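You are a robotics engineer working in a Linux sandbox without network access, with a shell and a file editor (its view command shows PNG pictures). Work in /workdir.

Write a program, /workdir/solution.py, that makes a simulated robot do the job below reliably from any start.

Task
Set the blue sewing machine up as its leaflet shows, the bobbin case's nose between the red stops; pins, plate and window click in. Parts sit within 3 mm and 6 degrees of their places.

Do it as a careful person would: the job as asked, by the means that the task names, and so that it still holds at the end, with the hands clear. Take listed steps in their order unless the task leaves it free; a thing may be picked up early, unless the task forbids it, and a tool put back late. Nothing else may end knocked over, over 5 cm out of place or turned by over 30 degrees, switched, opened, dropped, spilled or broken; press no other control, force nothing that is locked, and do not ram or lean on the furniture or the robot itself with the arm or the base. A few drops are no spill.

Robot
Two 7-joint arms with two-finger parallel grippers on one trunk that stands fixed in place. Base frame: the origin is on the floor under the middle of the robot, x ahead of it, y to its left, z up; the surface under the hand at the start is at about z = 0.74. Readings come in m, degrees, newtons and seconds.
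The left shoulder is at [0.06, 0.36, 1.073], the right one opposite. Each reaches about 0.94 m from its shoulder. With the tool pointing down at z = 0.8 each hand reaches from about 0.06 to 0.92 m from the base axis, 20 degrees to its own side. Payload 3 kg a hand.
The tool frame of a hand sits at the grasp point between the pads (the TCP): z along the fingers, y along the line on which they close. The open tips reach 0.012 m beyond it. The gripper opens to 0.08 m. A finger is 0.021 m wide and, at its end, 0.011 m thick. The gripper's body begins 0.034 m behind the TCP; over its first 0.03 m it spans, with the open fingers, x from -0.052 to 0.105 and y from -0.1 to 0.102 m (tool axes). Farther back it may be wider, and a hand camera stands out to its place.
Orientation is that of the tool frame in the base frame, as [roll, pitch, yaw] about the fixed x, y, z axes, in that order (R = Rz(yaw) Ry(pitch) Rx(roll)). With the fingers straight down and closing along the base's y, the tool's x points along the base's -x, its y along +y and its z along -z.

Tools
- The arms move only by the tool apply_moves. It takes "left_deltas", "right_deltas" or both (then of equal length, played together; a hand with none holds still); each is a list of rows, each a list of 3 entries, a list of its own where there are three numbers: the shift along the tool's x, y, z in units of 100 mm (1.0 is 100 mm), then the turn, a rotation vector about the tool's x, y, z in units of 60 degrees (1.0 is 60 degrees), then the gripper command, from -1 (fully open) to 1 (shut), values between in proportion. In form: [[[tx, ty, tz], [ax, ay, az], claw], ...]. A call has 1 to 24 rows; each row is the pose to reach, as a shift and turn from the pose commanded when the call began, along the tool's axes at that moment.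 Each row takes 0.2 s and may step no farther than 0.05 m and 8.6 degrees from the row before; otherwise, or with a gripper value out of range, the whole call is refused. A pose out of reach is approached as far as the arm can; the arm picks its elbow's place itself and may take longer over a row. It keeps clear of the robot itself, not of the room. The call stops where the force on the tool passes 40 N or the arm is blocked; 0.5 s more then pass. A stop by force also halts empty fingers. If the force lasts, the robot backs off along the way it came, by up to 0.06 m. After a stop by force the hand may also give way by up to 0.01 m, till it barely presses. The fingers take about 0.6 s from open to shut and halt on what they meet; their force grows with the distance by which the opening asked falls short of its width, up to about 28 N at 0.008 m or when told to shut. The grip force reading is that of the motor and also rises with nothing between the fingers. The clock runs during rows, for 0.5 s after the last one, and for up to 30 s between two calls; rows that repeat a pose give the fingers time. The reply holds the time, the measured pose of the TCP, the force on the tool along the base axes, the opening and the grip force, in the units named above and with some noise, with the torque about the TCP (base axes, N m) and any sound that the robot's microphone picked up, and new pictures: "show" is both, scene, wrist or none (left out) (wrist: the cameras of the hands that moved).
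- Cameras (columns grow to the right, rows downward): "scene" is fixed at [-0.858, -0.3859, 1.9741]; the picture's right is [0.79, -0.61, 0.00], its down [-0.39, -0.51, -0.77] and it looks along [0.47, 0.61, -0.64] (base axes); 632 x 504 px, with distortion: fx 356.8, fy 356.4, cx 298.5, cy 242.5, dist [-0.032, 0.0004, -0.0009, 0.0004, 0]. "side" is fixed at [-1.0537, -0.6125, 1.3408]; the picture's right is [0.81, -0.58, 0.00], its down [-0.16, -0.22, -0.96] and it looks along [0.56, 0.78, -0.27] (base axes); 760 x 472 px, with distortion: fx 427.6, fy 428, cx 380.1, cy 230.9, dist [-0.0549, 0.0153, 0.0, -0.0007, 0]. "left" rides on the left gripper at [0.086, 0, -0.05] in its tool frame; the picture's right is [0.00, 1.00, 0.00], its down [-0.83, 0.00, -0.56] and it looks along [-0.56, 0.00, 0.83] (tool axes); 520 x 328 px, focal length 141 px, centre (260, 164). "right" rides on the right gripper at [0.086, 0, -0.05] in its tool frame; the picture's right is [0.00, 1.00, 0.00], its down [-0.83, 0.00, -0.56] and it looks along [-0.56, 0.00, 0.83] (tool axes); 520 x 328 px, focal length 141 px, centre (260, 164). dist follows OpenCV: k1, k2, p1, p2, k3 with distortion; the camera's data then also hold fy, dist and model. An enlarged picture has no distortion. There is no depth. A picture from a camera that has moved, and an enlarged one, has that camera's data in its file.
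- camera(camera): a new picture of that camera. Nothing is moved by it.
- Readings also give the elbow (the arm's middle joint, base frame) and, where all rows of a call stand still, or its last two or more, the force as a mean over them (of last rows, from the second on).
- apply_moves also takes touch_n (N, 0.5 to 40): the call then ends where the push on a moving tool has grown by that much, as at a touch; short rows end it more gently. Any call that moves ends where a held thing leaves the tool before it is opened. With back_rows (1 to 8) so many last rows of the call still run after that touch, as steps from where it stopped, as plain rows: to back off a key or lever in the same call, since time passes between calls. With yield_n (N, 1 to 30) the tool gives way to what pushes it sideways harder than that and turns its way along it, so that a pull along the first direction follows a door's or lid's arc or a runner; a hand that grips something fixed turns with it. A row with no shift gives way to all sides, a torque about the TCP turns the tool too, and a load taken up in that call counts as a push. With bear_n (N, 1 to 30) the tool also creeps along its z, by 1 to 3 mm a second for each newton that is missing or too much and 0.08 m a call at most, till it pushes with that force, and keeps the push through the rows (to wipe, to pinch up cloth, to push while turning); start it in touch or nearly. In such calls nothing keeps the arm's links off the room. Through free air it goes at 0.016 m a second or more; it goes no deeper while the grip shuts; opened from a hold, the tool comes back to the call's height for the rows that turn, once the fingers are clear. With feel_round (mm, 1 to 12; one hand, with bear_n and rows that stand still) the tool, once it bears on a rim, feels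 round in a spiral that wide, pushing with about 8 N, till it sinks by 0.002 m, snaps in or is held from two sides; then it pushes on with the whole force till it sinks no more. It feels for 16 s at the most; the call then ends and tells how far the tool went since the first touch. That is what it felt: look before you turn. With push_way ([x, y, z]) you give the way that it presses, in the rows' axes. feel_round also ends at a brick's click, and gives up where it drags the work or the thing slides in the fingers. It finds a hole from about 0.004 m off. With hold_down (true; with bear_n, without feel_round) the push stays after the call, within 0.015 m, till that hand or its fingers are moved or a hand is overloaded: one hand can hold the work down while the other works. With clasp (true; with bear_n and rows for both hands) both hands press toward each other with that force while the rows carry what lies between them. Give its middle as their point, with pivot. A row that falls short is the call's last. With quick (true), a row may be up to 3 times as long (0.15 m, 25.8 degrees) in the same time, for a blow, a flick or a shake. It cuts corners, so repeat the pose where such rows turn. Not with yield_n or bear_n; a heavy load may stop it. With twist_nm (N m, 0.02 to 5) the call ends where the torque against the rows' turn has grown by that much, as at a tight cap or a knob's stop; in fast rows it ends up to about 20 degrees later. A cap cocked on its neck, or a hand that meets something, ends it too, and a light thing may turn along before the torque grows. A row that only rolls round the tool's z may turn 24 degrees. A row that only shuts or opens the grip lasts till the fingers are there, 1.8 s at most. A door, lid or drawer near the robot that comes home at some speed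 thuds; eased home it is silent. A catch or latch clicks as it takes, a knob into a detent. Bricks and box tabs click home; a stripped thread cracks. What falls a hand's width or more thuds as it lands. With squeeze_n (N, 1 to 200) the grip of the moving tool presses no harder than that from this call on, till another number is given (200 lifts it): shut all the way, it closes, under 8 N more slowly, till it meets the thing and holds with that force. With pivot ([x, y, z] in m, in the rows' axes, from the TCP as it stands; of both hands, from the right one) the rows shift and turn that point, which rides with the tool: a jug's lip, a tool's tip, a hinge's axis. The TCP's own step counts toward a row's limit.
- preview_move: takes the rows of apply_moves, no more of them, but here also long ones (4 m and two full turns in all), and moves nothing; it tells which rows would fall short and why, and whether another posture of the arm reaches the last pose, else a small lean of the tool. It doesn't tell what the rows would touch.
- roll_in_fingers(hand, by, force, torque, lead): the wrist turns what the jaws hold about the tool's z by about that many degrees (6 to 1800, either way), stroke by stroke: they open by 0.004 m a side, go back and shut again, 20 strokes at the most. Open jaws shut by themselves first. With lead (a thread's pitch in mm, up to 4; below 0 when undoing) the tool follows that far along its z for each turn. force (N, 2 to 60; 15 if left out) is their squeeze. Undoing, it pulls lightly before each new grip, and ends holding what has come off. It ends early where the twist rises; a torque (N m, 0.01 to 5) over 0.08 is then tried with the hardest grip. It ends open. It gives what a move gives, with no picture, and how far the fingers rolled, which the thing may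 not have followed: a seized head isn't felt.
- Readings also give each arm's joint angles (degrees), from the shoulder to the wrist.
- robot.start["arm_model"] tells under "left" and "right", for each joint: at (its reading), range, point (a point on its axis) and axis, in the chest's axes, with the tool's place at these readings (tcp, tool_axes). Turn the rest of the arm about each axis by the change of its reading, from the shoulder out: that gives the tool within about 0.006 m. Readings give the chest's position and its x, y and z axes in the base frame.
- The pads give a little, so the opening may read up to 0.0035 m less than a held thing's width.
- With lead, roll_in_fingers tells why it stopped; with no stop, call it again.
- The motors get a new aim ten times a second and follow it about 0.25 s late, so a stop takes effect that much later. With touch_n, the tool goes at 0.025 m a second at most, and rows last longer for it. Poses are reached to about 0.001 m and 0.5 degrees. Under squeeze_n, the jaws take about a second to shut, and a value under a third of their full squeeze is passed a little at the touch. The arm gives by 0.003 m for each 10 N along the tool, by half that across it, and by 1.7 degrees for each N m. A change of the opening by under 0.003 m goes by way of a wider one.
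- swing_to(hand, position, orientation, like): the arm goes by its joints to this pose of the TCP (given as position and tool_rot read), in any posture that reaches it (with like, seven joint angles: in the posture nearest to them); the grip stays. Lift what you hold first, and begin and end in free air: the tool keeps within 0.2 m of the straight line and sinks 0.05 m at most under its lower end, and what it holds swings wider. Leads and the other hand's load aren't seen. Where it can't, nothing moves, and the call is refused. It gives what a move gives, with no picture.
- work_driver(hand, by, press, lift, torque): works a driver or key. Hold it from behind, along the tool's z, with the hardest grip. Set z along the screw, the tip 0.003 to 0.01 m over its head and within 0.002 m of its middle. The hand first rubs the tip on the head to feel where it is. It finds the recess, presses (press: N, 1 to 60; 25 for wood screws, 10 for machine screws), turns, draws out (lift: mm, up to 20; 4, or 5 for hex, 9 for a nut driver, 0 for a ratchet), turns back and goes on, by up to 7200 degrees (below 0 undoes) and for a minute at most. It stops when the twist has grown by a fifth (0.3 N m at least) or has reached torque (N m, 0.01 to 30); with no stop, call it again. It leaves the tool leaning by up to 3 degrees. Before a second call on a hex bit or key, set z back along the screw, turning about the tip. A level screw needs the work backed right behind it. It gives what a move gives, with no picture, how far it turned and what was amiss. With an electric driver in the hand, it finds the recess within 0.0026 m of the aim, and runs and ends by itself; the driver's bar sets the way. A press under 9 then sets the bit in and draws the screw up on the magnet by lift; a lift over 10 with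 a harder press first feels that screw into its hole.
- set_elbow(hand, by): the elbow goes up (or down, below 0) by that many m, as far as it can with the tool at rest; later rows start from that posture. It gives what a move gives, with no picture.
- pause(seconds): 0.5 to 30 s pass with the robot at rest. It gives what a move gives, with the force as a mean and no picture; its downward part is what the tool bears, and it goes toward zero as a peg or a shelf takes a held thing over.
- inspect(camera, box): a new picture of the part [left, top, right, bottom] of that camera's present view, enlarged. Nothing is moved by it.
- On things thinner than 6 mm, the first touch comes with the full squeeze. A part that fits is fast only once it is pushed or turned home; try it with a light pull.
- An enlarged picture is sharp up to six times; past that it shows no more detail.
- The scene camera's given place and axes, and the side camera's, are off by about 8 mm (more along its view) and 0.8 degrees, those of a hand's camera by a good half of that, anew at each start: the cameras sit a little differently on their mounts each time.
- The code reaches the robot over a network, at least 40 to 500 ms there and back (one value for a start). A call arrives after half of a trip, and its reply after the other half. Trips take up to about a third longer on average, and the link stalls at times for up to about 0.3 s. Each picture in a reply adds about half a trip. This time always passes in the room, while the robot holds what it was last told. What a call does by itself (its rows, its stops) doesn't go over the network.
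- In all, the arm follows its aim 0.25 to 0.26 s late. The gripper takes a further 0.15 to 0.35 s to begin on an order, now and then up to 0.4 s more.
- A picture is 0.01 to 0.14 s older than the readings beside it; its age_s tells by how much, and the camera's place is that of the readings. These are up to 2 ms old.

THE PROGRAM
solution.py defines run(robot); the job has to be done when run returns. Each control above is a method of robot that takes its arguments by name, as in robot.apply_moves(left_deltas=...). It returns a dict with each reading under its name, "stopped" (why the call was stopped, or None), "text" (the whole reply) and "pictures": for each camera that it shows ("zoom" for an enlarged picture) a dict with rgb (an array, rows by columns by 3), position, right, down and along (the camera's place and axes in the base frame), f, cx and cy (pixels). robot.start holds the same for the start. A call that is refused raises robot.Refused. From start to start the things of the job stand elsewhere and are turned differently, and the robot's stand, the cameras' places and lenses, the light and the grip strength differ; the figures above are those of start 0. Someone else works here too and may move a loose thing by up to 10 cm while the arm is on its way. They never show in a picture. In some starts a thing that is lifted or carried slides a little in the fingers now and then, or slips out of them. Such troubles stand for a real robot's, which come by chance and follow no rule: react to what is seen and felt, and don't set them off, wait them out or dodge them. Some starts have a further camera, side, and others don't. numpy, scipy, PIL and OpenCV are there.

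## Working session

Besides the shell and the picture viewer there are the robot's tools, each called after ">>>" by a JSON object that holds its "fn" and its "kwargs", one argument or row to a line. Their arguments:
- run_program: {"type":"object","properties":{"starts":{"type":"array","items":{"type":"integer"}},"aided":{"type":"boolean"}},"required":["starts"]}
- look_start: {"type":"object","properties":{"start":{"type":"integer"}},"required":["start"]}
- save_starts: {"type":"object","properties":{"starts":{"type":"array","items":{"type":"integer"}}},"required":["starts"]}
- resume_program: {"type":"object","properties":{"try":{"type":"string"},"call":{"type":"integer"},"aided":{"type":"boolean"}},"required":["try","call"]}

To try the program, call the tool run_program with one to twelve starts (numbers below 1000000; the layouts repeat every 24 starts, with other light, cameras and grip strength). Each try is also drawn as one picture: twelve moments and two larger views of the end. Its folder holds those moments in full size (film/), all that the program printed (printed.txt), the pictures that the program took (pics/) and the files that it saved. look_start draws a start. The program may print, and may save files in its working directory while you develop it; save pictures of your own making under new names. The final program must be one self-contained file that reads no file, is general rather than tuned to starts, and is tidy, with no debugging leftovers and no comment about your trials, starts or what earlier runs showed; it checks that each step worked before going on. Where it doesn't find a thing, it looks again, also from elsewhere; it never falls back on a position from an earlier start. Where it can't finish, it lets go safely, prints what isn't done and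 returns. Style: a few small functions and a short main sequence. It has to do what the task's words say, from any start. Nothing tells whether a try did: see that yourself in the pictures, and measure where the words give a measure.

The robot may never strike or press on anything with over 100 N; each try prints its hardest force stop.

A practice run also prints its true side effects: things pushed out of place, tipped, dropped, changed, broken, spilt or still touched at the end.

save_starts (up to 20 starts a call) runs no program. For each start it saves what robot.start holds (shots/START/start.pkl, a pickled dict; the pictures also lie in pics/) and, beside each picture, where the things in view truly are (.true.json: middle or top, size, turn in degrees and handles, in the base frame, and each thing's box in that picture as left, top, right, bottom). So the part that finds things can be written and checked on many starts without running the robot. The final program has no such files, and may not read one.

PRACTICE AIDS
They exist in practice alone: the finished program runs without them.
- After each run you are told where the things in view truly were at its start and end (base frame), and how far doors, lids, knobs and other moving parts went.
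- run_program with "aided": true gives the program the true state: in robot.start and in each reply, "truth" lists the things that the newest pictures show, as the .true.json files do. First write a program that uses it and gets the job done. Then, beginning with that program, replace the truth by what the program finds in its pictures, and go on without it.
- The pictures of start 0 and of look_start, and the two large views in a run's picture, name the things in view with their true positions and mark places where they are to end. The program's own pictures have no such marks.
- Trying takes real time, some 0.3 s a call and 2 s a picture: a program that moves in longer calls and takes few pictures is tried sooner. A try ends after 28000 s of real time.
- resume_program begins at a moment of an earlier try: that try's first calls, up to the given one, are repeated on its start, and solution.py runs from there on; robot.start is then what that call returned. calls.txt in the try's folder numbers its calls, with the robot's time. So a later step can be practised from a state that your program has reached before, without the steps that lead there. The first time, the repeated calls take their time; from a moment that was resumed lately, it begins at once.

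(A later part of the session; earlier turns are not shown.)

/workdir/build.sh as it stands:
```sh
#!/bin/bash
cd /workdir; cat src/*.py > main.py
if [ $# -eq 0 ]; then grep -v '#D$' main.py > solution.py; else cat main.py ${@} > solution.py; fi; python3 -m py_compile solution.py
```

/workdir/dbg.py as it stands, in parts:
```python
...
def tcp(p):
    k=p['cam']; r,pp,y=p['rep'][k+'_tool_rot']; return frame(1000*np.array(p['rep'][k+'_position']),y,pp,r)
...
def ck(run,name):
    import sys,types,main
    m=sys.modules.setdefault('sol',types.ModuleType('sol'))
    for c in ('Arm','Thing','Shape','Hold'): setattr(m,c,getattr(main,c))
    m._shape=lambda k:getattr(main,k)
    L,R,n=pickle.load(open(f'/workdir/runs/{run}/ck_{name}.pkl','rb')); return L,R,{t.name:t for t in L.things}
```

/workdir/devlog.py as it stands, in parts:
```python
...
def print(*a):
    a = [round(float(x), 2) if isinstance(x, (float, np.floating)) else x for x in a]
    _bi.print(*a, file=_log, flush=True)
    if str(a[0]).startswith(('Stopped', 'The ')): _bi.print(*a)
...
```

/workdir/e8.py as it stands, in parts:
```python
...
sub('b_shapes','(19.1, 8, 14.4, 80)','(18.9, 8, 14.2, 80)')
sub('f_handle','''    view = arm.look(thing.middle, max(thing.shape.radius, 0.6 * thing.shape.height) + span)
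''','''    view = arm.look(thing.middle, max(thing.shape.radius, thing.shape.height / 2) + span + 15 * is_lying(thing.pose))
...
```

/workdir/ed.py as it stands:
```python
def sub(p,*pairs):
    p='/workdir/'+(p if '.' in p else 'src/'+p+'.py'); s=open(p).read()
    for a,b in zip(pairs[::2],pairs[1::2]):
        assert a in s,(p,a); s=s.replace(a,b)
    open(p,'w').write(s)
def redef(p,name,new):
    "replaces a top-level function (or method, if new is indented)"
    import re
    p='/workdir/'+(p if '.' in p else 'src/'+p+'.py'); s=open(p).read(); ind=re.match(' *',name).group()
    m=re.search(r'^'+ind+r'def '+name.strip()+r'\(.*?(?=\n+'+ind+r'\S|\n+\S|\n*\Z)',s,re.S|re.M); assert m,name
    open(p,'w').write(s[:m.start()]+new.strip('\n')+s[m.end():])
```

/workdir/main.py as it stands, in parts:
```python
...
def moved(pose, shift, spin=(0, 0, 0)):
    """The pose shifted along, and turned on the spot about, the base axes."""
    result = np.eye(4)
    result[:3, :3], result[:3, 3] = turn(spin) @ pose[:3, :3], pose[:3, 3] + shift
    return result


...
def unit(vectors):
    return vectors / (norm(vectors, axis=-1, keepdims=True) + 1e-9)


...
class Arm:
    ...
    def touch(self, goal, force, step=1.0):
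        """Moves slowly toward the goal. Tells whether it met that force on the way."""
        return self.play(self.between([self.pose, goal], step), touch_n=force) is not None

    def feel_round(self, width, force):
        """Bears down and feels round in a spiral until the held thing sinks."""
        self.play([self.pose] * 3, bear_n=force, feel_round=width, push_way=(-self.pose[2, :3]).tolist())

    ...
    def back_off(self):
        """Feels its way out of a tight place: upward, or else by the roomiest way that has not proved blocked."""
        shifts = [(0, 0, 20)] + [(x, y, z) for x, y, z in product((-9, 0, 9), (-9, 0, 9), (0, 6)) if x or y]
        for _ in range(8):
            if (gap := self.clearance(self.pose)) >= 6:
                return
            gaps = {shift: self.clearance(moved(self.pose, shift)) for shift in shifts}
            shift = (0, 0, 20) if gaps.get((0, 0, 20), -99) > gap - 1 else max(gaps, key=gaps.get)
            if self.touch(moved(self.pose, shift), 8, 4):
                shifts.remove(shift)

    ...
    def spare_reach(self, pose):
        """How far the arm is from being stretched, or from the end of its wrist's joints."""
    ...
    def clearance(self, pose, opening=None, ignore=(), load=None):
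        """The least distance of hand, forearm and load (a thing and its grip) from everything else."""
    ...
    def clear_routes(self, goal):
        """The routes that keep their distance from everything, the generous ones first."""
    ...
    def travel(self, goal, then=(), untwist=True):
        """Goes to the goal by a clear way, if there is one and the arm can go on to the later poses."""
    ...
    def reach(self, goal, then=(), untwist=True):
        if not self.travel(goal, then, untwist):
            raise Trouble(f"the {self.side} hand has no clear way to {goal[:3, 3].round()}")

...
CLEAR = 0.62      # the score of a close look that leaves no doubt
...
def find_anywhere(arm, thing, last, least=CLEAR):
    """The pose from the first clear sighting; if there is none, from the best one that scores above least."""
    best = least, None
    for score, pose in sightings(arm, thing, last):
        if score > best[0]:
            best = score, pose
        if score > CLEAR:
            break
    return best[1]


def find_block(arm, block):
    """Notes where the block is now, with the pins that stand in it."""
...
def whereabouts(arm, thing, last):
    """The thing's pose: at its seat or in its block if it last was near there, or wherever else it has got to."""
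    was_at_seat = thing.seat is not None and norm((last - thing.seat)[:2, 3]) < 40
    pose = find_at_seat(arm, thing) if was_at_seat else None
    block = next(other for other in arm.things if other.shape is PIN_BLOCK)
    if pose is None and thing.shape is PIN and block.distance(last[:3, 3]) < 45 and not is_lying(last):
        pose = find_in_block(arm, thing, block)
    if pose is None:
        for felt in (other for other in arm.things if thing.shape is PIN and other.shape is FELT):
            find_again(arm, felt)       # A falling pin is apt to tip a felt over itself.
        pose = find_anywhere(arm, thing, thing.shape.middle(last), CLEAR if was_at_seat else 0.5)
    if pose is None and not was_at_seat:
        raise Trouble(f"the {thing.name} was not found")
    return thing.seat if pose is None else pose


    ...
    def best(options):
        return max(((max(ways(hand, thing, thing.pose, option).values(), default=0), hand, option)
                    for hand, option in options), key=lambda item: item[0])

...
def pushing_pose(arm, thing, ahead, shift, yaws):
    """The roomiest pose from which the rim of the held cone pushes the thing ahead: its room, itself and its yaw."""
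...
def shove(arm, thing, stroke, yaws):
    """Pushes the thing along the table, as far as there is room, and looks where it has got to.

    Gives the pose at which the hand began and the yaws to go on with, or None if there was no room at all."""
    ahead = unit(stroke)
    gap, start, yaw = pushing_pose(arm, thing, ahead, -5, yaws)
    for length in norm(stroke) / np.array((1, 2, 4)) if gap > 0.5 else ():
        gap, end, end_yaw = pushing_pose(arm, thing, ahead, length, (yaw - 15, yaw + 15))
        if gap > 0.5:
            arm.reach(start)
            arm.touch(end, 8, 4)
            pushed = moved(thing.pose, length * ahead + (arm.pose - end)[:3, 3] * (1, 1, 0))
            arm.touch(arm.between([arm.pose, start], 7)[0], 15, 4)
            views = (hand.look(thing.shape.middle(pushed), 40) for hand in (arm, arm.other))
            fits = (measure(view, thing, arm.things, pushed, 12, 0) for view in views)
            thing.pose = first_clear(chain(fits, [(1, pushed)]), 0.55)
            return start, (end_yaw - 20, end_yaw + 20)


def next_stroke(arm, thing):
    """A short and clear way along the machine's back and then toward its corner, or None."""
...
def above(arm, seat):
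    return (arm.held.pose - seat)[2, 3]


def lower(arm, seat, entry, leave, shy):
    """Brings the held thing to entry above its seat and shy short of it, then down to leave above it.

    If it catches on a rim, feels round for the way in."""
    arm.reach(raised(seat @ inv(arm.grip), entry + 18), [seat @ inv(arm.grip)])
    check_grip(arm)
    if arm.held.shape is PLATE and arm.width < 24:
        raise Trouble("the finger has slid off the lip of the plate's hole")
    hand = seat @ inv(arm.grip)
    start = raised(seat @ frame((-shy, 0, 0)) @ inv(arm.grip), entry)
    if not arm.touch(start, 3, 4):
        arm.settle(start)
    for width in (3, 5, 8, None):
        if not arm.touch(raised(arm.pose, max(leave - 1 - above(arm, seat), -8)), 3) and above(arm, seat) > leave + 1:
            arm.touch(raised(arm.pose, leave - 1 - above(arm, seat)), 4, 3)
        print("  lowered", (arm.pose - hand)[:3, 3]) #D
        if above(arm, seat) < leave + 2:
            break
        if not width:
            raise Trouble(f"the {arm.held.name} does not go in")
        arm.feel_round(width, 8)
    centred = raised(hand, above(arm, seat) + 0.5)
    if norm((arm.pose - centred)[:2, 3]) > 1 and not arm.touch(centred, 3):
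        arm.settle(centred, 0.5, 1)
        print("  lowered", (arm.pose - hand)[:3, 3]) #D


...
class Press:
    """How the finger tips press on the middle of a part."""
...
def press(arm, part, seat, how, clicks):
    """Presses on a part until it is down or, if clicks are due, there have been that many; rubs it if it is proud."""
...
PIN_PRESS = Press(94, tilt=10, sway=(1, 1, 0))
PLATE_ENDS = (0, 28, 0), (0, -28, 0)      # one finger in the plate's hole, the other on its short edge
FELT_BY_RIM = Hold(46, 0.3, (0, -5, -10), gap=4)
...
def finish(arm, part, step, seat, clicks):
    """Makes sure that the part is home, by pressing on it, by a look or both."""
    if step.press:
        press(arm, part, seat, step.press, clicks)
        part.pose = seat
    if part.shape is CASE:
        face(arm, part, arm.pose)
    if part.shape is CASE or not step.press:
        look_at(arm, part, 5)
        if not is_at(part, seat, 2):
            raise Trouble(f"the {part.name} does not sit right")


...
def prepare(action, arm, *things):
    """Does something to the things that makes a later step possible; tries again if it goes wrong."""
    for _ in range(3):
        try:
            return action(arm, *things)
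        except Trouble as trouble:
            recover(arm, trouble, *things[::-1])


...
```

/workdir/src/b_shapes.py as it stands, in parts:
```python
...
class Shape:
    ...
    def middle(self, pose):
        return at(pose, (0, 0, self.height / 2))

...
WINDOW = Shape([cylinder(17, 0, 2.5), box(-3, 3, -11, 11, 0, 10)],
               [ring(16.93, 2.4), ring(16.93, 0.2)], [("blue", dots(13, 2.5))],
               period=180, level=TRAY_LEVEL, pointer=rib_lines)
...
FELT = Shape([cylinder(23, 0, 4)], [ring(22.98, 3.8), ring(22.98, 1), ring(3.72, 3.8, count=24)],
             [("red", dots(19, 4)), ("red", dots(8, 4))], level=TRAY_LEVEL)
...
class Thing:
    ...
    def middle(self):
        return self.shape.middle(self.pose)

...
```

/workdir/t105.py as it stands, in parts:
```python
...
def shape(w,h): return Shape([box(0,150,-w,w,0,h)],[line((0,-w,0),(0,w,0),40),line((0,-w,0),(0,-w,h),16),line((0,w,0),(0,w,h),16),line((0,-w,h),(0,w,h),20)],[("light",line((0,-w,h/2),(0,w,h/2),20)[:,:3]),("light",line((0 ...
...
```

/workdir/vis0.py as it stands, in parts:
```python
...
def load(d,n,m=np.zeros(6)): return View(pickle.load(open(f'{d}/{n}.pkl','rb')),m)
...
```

```bash
cd /workdir; grep -n -A12 "\[459\] pic" runs/075_start244/log.txt | cut -c1-300; sed -n 457,466p runs/075_start244/calls.txt; cat fake.py dbg.py; grep -h -E "shove" runs/07[0-5]_*/log.txt | head -40; python3 ov.py 075_246:413:felt
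```

```text
236:   [459] pic
237-  held 26.1 agree 0.87 0.87 shift 0 [0. 0. 0.] [-0. -0.  0.]
238-  shove 11.99 [169.9   -9.19  17.07  27.  ]
239-  shove 11.98 [171.05 -10.83  16.04  27.01]
240-Trying again: the right hand has no clear way to [ 819. -113.  858.].
241-   [464] pic
242-  held 26.1 agree 0.88 0.88 shift 0 [0. 0. 0.] [-0.  0.  0.]
243-   [466] stopped in row 6 (right hand): touch
244-  put down [-0.26  1.18  0.1 ]
245-   [473] pic
246-spot cone 0.93[-69. 211.  48.] 0.66[-65. 209.  48.] 0.52[-34. 117.  88.]L
247-   [476] pic
248-  measure cone [0.06 0.06 0.  ] 0.0 0.95
457 824.7 s apply_moves
458 825.8 s apply_moves
459 825.9 s inspect
460 856.0 s preview_move
461 857.0 s apply_moves
462 857.1 s preview_move
463 858.1 s apply_moves
464 858.1 s inspect
465 860.2 s apply_moves
466 862.1 s apply_moves
"planner-only dry runs: fake.py layouts..."
from sim import *
import sys,time,os
from multiprocessing import Pool
REN={'case':'bobbin case','wound':'wound bobbin','bare':'bare bobbin','holder':'spool holder','felt':'left felt','felt2':'right felt','pin':'left pin','pin2':'right pin','block':'pin block'}
class Bot:
    start=S0
    def preview_move(s,**k): return {'text':''}
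    def swing_to(s,**k): return None
LOG=[]; OUT=[]
def play(self,poses,**o):
    for P in poses:
        if self.held:
            M=self.things[0].pose; a=self.pose[:3,3]; LOG.append((norm(P[:3,3]-a),*at(inv(M),(P@self.grip)[:3,3])))
        self.pose=P
    if self.held: self.held.pose=self.pose@self.grip
    self.width=max(self.opening,self.held.w if self.held else 0)
def close_on(arm,thing,hold,grip): arm.opening=0; thing.w=arm.width=hold.width-1; arm.held,arm.grip=thing,inv(arm.pose)@thing.pose
def finish(arm,part,step,seat,clicks):
    part.pose=seat; how=step.press
    if how:
        arm.other.park(); arm.opening=how.opening; tips = frame((-10.5 * min(how.tilt / 15, 1), 0, -12)); home=tool(at(seat, (0, 0, how.height)), how.yaw, how.tilt) @ tips
        arm.reach(moved(home,(-3,0,20))); g=min(arm.clearance(raised(home,u),how.opening,[part]) for u in (0,10))
        if g<1.5: OUT.append(f'press{g:.1f}')
    if part.shape is CASE and not face(arm,part,arm.pose): OUT.append('noface')
_note=Arm.note
def note(self,r):
    if r is None: self.pose=tool((570,430*self.sign,TABLE+400)); OUT.append('swing')
    else: _note(self,r)
def find_again(arm,thing): raise Trouble('again')
Arm.play=play; Arm.note=note; Arm.is_twisted=lambda s:False
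main.measure=lambda *a:(0,None); Arm.look=lambda *a:None; main.close_on=close_on; main.finish=finish; main.look_at=lambda *a:None; main.check_grip=lambda *a:None; main.find_again=find_again
def pr(*a):
    if len(a)>2 and str(a[2])=='way': OUT.append(f'{a[1][0]}{a[3][0]}/{a[3][1]:.0f}:{a[4]:.0f}')
    if 'shove' in str(a[0]): OUT.append(f'S{a[1]:.0f}{a[2].round().astype(int).tolist()}')
    if str(a[0]).startswith('Trying'): OUT.append('!!'+a[0][13:])
main.print=pr
def setup(k):
    L,R,T=world(k); L.other,R.other=R,L; L.robot=R.robot=Bot()
    if 'pin2' not in T:
        T['pin2']=Thing('pin2',PIN,T['pin'].pose@frame((0,-55,0))); L.things.append(T['pin2'])
    for t in L.things: t.name=REN.get(t.name,t.name)
    T={t.name:t for t in L.things}
    T['leaflet'].pose=([T['machine'].pose@frame((230,400,5),0,30)]+[p for d,p in pickle.load(open('leaflets.pkl','rb')).items() if int(d.split('start')[1])%24==k])[-1]
    T['right pin'].pose,T['left pin'].pose=sorted((T['right pin'].pose,T['left pin'].pose),key=lambda p:norm(p[:3,3]-L.shoulder))
    L.pose=tool((570,430,1140)); R.pose=tool((570,-430,1140))
    return L,R,T
def one(k):
    L,R,T=setup(k); lines=[]; t0=time.process_time()
    LOG.clear(); OUT.clear(); main.clear_well(L,T['cone'])
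    if OUT: lines.append('clear '+' '.join(OUT)+str(at(inv(T['machine'].pose),T['cone'].middle).round()))
    for st in STEPS:
        if st.name=='right pin' and not os.environ.get('NOPUSH'):
            LOG.clear(); OUT.clear()
            try: main.push_out(R,T['spool'],T['cone'])
            except Trouble as e:
                OUT.append('FAIL '+str(e))
                for a in L,R: a.held=None; a.pose=tool((570,430*a.sign,1140))
            if OUT: lines.append('push '+' '.join(OUT)+str(at(inv(T['machine'].pose),T['spool'].middle).round()))
        if os.environ.get('ONLY') and st.name not in os.environ['ONLY'].split(','):
            T[st.name].pose=T['machine'].pose@frame(st.seat); continue
        LOG.clear(); OUT.clear(); seat=T['machine'].pose@frame(st.seat)
        try: main.carry_out(L if st.side=='left' else R,T[st.name],st,seat)
        except Trouble as e:
            OUT.append('FAIL'); T[st.name].pose=seat
            for a in L,R: a.held=None; a.pose=tool((570,430*a.sign,1140))
        g=np.array(LOG) if LOG else np.zeros((1,4))
        if os.environ.get('ALL') or any(o[0] not in 'lr' or float(o.split(':')[1])<3 for o in OUT) or len(OUT)>(1 if st.side=='left' else 2): lines.append(f"{st.name[-9:]:9s} len {g[:,0].sum():4.0f} high {g[g[:,3]>130,0].sum():4.0f} zmax {g[:,3].max():3.0f} xmin {g[:,1].min():4.0f} "+' '.join(OUT))
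    return f'-- {k} cpu {time.process_time()-t0:.0f}\n'+'\n'.join(lines)
if __name__=='__main__':
    with Pool(2) as P:
        for r in P.imap(one,[int(a) for a in sys.argv[1:]]): print(r,flush=True)
"dev helpers"
import pickle,cv2,numpy as np
from main import *
def metre_mount(f):
    m=np.load(f); return np.r_[m[:3]*1000,np.degrees(m[3:])]
def draw(view,items,scale=2,flip=True,label=None):
    im=np.clip(view.rgb,0,255).astype(np.uint8)[...,::-1]
    im=cv2.resize(im,None,fx=scale,fy=scale,interpolation=cv2.INTER_CUBIC)
    for shape,pose in items:
        e=outline(view,shape,pose)
        for u,v in (view.project(at(pose,e[:,:3]))+.5)*scale-.5:
            if abs(u)<1e4 and abs(v)<1e4: cv2.circle(im,(int(u*16),int(v*16)),12,(0,255,0),-1,cv2.LINE_AA,4)
    if flip: im=im[::-1,::-1].copy()
    if label: cv2.putText(im,label,(3,14),0,.5,(0,255,255),1)
    return im
def tile(ims,cols,out='v/a.png'):
    ims=list(ims)
    while len(ims)%cols: ims.append(ims[0]*0)
    cv2.imwrite(out,np.vstack([np.hstack(ims[i:i+cols]) for i in range(0,len(ims),cols)]))
def load_pic(run,n):
    import json,glob
    f=glob.glob(f'{run}/pics/{n:03d}_*.json')[0]
    d=json.load(open(f)); d['rgb']=cv2.imread(f[:-5]+'.png')[...,::-1]
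    return d
import glob
np.set_printoptions(suppress=True,linewidth=170,precision=2)
LAY=pickle.load(open('/workdir/layouts.pkl','rb'))
def pics(run):
    return [dict(pickle.load(open(f,'rb')),n=int(f[-8:-4])) for f in sorted(glob.glob(run+'/p[0-9]*.pkl'))]
def tcp(p):
    k=p['cam']; r,pp,y=p['rep'][k+'_tool_rot']; return frame(1000*np.array(p['rep'][k+'_position']),y,pp,r)
def V(p,m=np.zeros(6)): return View(p,tcp(p),m)
def state(name):
    import sys,types,main
    m=sys.modules.setdefault('sol',types.ModuleType('sol'))
    for c in ('Arm','Thing','Shape','Hold'): setattr(m,c,getattr(main,c))
    m._shape=lambda k:getattr(main,k)
    return pickle.load(open(f'/workdir/ck/{name}.pkl','rb'))
def ck(run,name):
    import sys,types,main
    m=sys.modules.setdefault('sol',types.ModuleType('sol'))
    for c in ('Arm','Thing','Shape','Hold'): setattr(m,c,getattr(main,c))
    m._shape=lambda k:getattr(main,k)
    L,R,n=pickle.load(open(f'/workdir/runs/{run}/ck_{name}.pkl','rb')); return L,R,{t.name:t for t in L.things}
  shove 7.0 [106.54  -6.06 -21.94  30.89]
  shove 2.81 [121.43 -17.87 -23.84  35.36]
  shove 8.85 [132.4  -16.41 -16.8   28.73]
  shove 8.45 [146.56 -23.97 -14.01  29.47]
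  shove 11.88 [165.15 -10.45   3.78  27.07]
  shove 11.99 [177.58 -16.31   5.49  27.  ]
  shove 5.96 [182.59 -10.69   7.68  32.16]
  shove 3.61 [176.95 -14.32   6.97  35.78]
  shove 4.04 [174.76 -13.7    6.53  35.17]
  shove 1.67 [185.31 -17.14   6.09  44.21]
  shove 1.87 [180.14 -17.46   6.5   42.99]
  shove -0.66 [177.21 -21.34   5.73  49.61]
  shove 1.15 [178.71 -20.41   6.31  48.57]
  shove -10.07 [159.    -6.05 -24.25  49.95]
  shove 9.95 [156.24  -6.16   3.07  28.29]
  shove 11.98 [168.06  -9.46   8.32  27.01]
  shove 11.99 [174.69  -7.14   9.23  27.01]
  shove 12.0 [184.97  -8.78  15.16  27.  ]
  shove 11.99 [182.91  -6.65  16.89  27.01]
  shove 11.97 [178.08  -8.24  15.27  27.02]
  shove 6.08 [161.46 -15.12  -6.46  32.  ]
  shove 5.86 [165.89 -21.3   -5.33  32.21]
  shove 5.25 [179.2   -7.18   2.95  32.59]
  shove 4.42 [178.46 -15.33   0.35  33.62]
  shove 7.14 [101.76  -6.75 -23.67  30.74]
  shove -0.1 [116.74 -18.43 -24.76  35.44]
  shove 5.15 [116.4  -14.19 -23.54  31.08]
  shove 8.45 [127.5  -13.54 -18.36  29.48]
  shove 7.98 [142.43 -20.85 -14.91  28.94]
  shove 12.0 [160.07  -9.19   0.07  27.  ]
  shove 11.97 [170.99 -17.69  -0.74  27.02]
  shove 11.98 [187.85  -7.87  19.41  27.01]
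  shove 11.18 [189.09  -6.    21.    27.48]
  shove 5.77 [181.94  -9.65   7.67  32.42]
  shove 3.09 [177.15 -13.55   6.8   37.63]
  shove 3.69 [175.93 -13.03   6.79  36.14]
  shove 1.67 [173.96 -17.94   6.17  44.2 ]
  shove 1.86 [180.44 -15.29   5.84  42.1 ]
  shove -0.79 [175.62 -20.03   5.04  49.54]
  shove 1.17 [179.82 -18.56   5.62  48.35]
```

View /workdir/v/a.png

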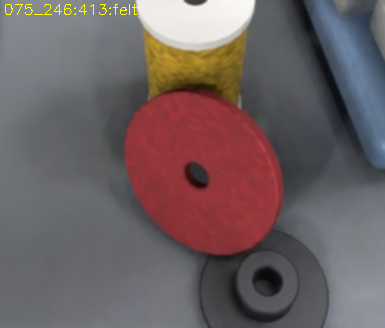

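```bash
cd /workdir; ./build.sh devlog.py d1.py >/dev/null; cat > t244.py <<'E'
from dbg import *
import main
main.print=print
L,R,T=ck('075_start244','push')
p=pickle.load(open('runs/075_start244/p0459.pkl','rb'))
for k,v in p['things'].items(): T[k].pose=v
R.pose=tcp(p); R.held=T['cone']; R.grip=inv(R.pose)@T['cone'].pose; R.width=26.1; L.held=None
sp=T['spool']; st=next_stroke(R,sp); ahead=unit(st); print(st)
for sh in (-5,-8):
    gap,start,yaw=pushing_pose(R,sp,ahead,sh,(0,360))
    print(sh,start[:3,3],gap,'with spool',R.clearance(start),'reach',R.spare_reach(start), 'routes',len(list(islice(R.clear_routes(start),1))))
    for b in (3,6):
        s=moved(start,-b*ahead); print('  back',b,R.clearance(s),len(list(islice(R.clear_routes(s),1))))
E
time python3 t244.py
```

```text
[-0.03 30.    0.  ]
  shove 11.991323369918364 [169.9   -9.19  17.07  27.  ]
-5 [ 819.2  -112.55  858.42] 11.991323369918364 with spool 5.5599023997275925 reach 6.574967729974219 routes 0
  back 3 8.518513128928467 1
  back 6 11.487035511639851 1
  shove 11.992833072415642 [187.41  -7.73  17.67  27.  ]
-8 [ 820.2  -113.15  858.95] 11.992833072415642 with spool 8.512535383200118 reach 6.8987367060359475 routes 1
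  back 3 11.49614294484889 1
  back 6 14.48326846227859 1
real	1m0.306s
user	1m0.422s
sys	0m0.068s
```

```bash
cd /workdir; cp -r src src_075; python3 - <<'E'
from ed import *
sub('f_handle','''            arm.reach(start)
            arm.touch(end, 8, 4)
''','''            if not arm.travel(start):
                arm.reach(moved(start, -4 * ahead))
            arm.touch(end, 8, 4)
''')
sub('f_handle','''    If it catches on a rim, feels round for the way in."""
''','''    If it catches on a rim, feels round for the way in. Once it has clicked in, it is not moved any more."""
''','''    hand = seat @ inv(arm.grip)
    start = raised''','''    hand, clicks = seat @ inv(arm.grip), arm.clicks
    start = raised''','''        if above(arm, seat) < leave + 2:
            break
''','''        if arm.clicks > clicks:
            return
        if above(arm, seat) < leave + 2:
            break
''','''        arm.feel_round(width, 8)
''','''        arm.feel_round(width, 8)
        if arm.clicks > clicks:
            return
''')
sub('h_main','''    for _ in range(3):
        try:
            return action''','''    for _ in range(8):
        try:
            return action''')
sub('e_find','''        if score > CLEAR:
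            break
    return best[1]
''','''        if score > CLEAR:
            break
    if best[0] < 0.5:
        thing.misses += 3       # It shows as faintly as a thing that leans on another, so it needs room made.
    return best[1]
''','''        pose = find_anywhere(arm, thing, thing.shape.middle(last), CLEAR if was_at_seat else 0.5)
''','''        least = CLEAR if was_at_seat else 0.35 if thing.shape is FELT else 0.5
        pose = find_anywhere(arm, thing, thing.shape.middle(last), least)
''')
sub('g_steps','''    if step.press:
        press(arm, part, seat, step.press, clicks)
        part.pose = seat
''','''    if step.press:
        try:
            press(arm, part, seat, step.press, clicks)
        except Trouble:
            if part.shape is not WINDOW:
                raise
            press(arm, part, seat, BESIDE_WINDOW, clicks)     # The missing click may be the plate's.
        part.pose = seat
''','''PLATE_ENDS =''','''BESIDE_WINDOW = Press(2.5, 36, sway=(1, 0, 0))
PLATE_ENDS =''')
E
diff -r src_075 src | head -80; awk 'length>120 && !/#D$/' src/*.py; grep -n "WINDOW =" -A3 src/b_shapes.py; grep -n "PLATE =" -A4 src/b_shapes.py
```

```text
diff -r src_075/e_find.py src/e_find.py
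276a277,278
>     if best[0] < 0.5:
>         thing.misses += 3       # It shows as faintly as a thing that leans on another, so it needs room made.
313c315,316
<         pose = find_anywhere(arm, thing, thing.shape.middle(last), CLEAR if was_at_seat else 0.5)
---
>         least = CLEAR if was_at_seat else 0.35 if thing.shape is FELT else 0.5
>         pose = find_anywhere(arm, thing, thing.shape.middle(last), least)
diff -r src_075/f_handle.py src/f_handle.py
181c181,182
<             arm.reach(start)
---
>             if not arm.travel(start):
>                 arm.reach(moved(start, -4 * ahead))
430c431
<     If it catches on a rim, feels round for the way in."""
---
>     If it catches on a rim, feels round for the way in. Once it has clicked in, it is not moved any more."""
435c436
<     hand = seat @ inv(arm.grip)
---
>     hand, clicks = seat @ inv(arm.grip), arm.clicks
442a444,445
>         if arm.clicks > clicks:
>             return
447a451,452
>         if arm.clicks > clicks:
>             return
diff -r src_075/g_steps.py src/g_steps.py
27a28
> BESIDE_WINDOW = Press(2.5, 36, sway=(1, 0, 0))
94c95,100
<         press(arm, part, seat, step.press, clicks)
---
>         try:
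>             press(arm, part, seat, step.press, clicks)
>         except Trouble:
>             if part.shape is not WINDOW:
>                 raise
>             press(arm, part, seat, BESIDE_WINDOW, clicks)     # The missing click may be the plate's.
diff -r src_075/h_main.py src/h_main.py
44c44
<     for _ in range(3):
---
>     for _ in range(8):
89:WINDOW = Shape([cylinder(17, 0, 2.5), box(-3, 3, -11, 11, 0, 10)],
90-               [ring(16.93, 2.4), ring(16.93, 0.2)], [("blue", dots(13, 2.5))],
91-               period=180, level=TRAY_LEVEL, pointer=rib_lines)
92-ATTACHMENT = Shape([box(-21, 21, -78, 78, 0, 52)], [rim(-21.15, 21.15, -77.9, 77.9, 52, 20)],
85:PLATE = Shape([box(-26.5, 26.5, -41, 41, 0, 5)],
86-              [ring(17.66, 4.9), ring(13.85, 2.4), rim(-26.5, 26.5, -41, 41, 4.8)],
87-              [("grey", dots(22, 5)), ("grey", dots(5, 5, 0, 32)), ("grey", dots(5, 5, 0, -32))],
88-              period=180, level=TRAY_LEVEL)
89-WINDOW = Shape([cylinder(17, 0, 2.5), box(-3, 3, -11, 11, 0, 10)],
```

```bash
cd /workdir; python3 - <<'E'
from ed import *
sub('f_handle','''        arm.feel_round(width, 8)
        if arm.clicks > clicks:
            return
''','''        arm.feel_round(width, 8)
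''')
E
./build.sh; grep -c "" solution.py; grep -n -E "#D|pickle|open\(|truth" solution.py; python3 -c "import solution" ; python3 -m pyflakes solution.py 2>/dev/null | head; sed -n '/^def lower/,/^def let_go/p' solution.py; head -30 solution.py; grep -n "print(" solution.py
```

```text
1861
def lower(arm, seat, entry, leave, shy):
    """Brings the held thing to entry above its seat and shy short of it, then down to leave above it.

    If it catches on a rim, feels round for the way in. Once it has clicked in, it is not moved any more."""
    arm.reach(raised(seat @ inv(arm.grip), entry + 18), [seat @ inv(arm.grip)])
    check_grip(arm)
    if arm.held.shape is PLATE and arm.width < 24:
        raise Trouble("the finger has slid off the lip of the plate's hole")
    hand, clicks = seat @ inv(arm.grip), arm.clicks
    start = raised(seat @ frame((-shy, 0, 0)) @ inv(arm.grip), entry)
    if not arm.touch(start, 3, 4):
        arm.settle(start)
    for width in (3, 5, 8, None):
        if not arm.touch(raised(arm.pose, max(leave - 1 - above(arm, seat), -8)), 3) and above(arm, seat) > leave + 1:
            arm.touch(raised(arm.pose, leave - 1 - above(arm, seat)), 4, 3)
        if arm.clicks > clicks:
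            return
        if above(arm, seat) < leave + 2:
            break
        if not width:
            raise Trouble(f"the {arm.held.name} does not go in")
        arm.feel_round(width, 8)
    centred = raised(hand, above(arm, seat) + 0.5)
    if norm((arm.pose - centred)[:2, 3]) > 1 and not arm.touch(centred, 3):
        arm.settle(centred, 0.5, 1)


def let_go(arm, pose, gap, rise):
"""Sets the blue sewing machine up as its leaflet shows.

Lengths are in mm and angles in degrees; poses are 4 x 4 matrices in the base frame.
The left hand fits the parts of the bed, the right hand those of the top. Everything is found by
matching the outlines of the things' shapes to pictures from the hand cameras.
"""
from contextlib import suppress
from dataclasses import dataclass, field, replace
from functools import cache, cached_property
from itertools import chain, groupby, islice, product

import cv2
import numpy as np
from numpy.linalg import inv, norm
from scipy.ndimage import map_coordinates
from scipy.optimize import differential_evolution, least_squares
from scipy.spatial.transform import Rotation


class Trouble(Exception):
    """A step did not work."""


# ---------------------------------------------------------------- poses and solids

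def turn(vector):
    return cv2.Rodrigues(np.radians(np.array(vector, float)))[0]


def frame(xyz=(0, 0, 0), yaw=0, pitch=0, roll=0):
1806:    print(f"Trying again: {trouble}.")
1855:        print(f"Stopped: {trouble}. Not fitted: {', '.join(step.name for step in steps)}.")
1861:            print(f"The {arm.side} hand stays where it is: {trouble}.")
```

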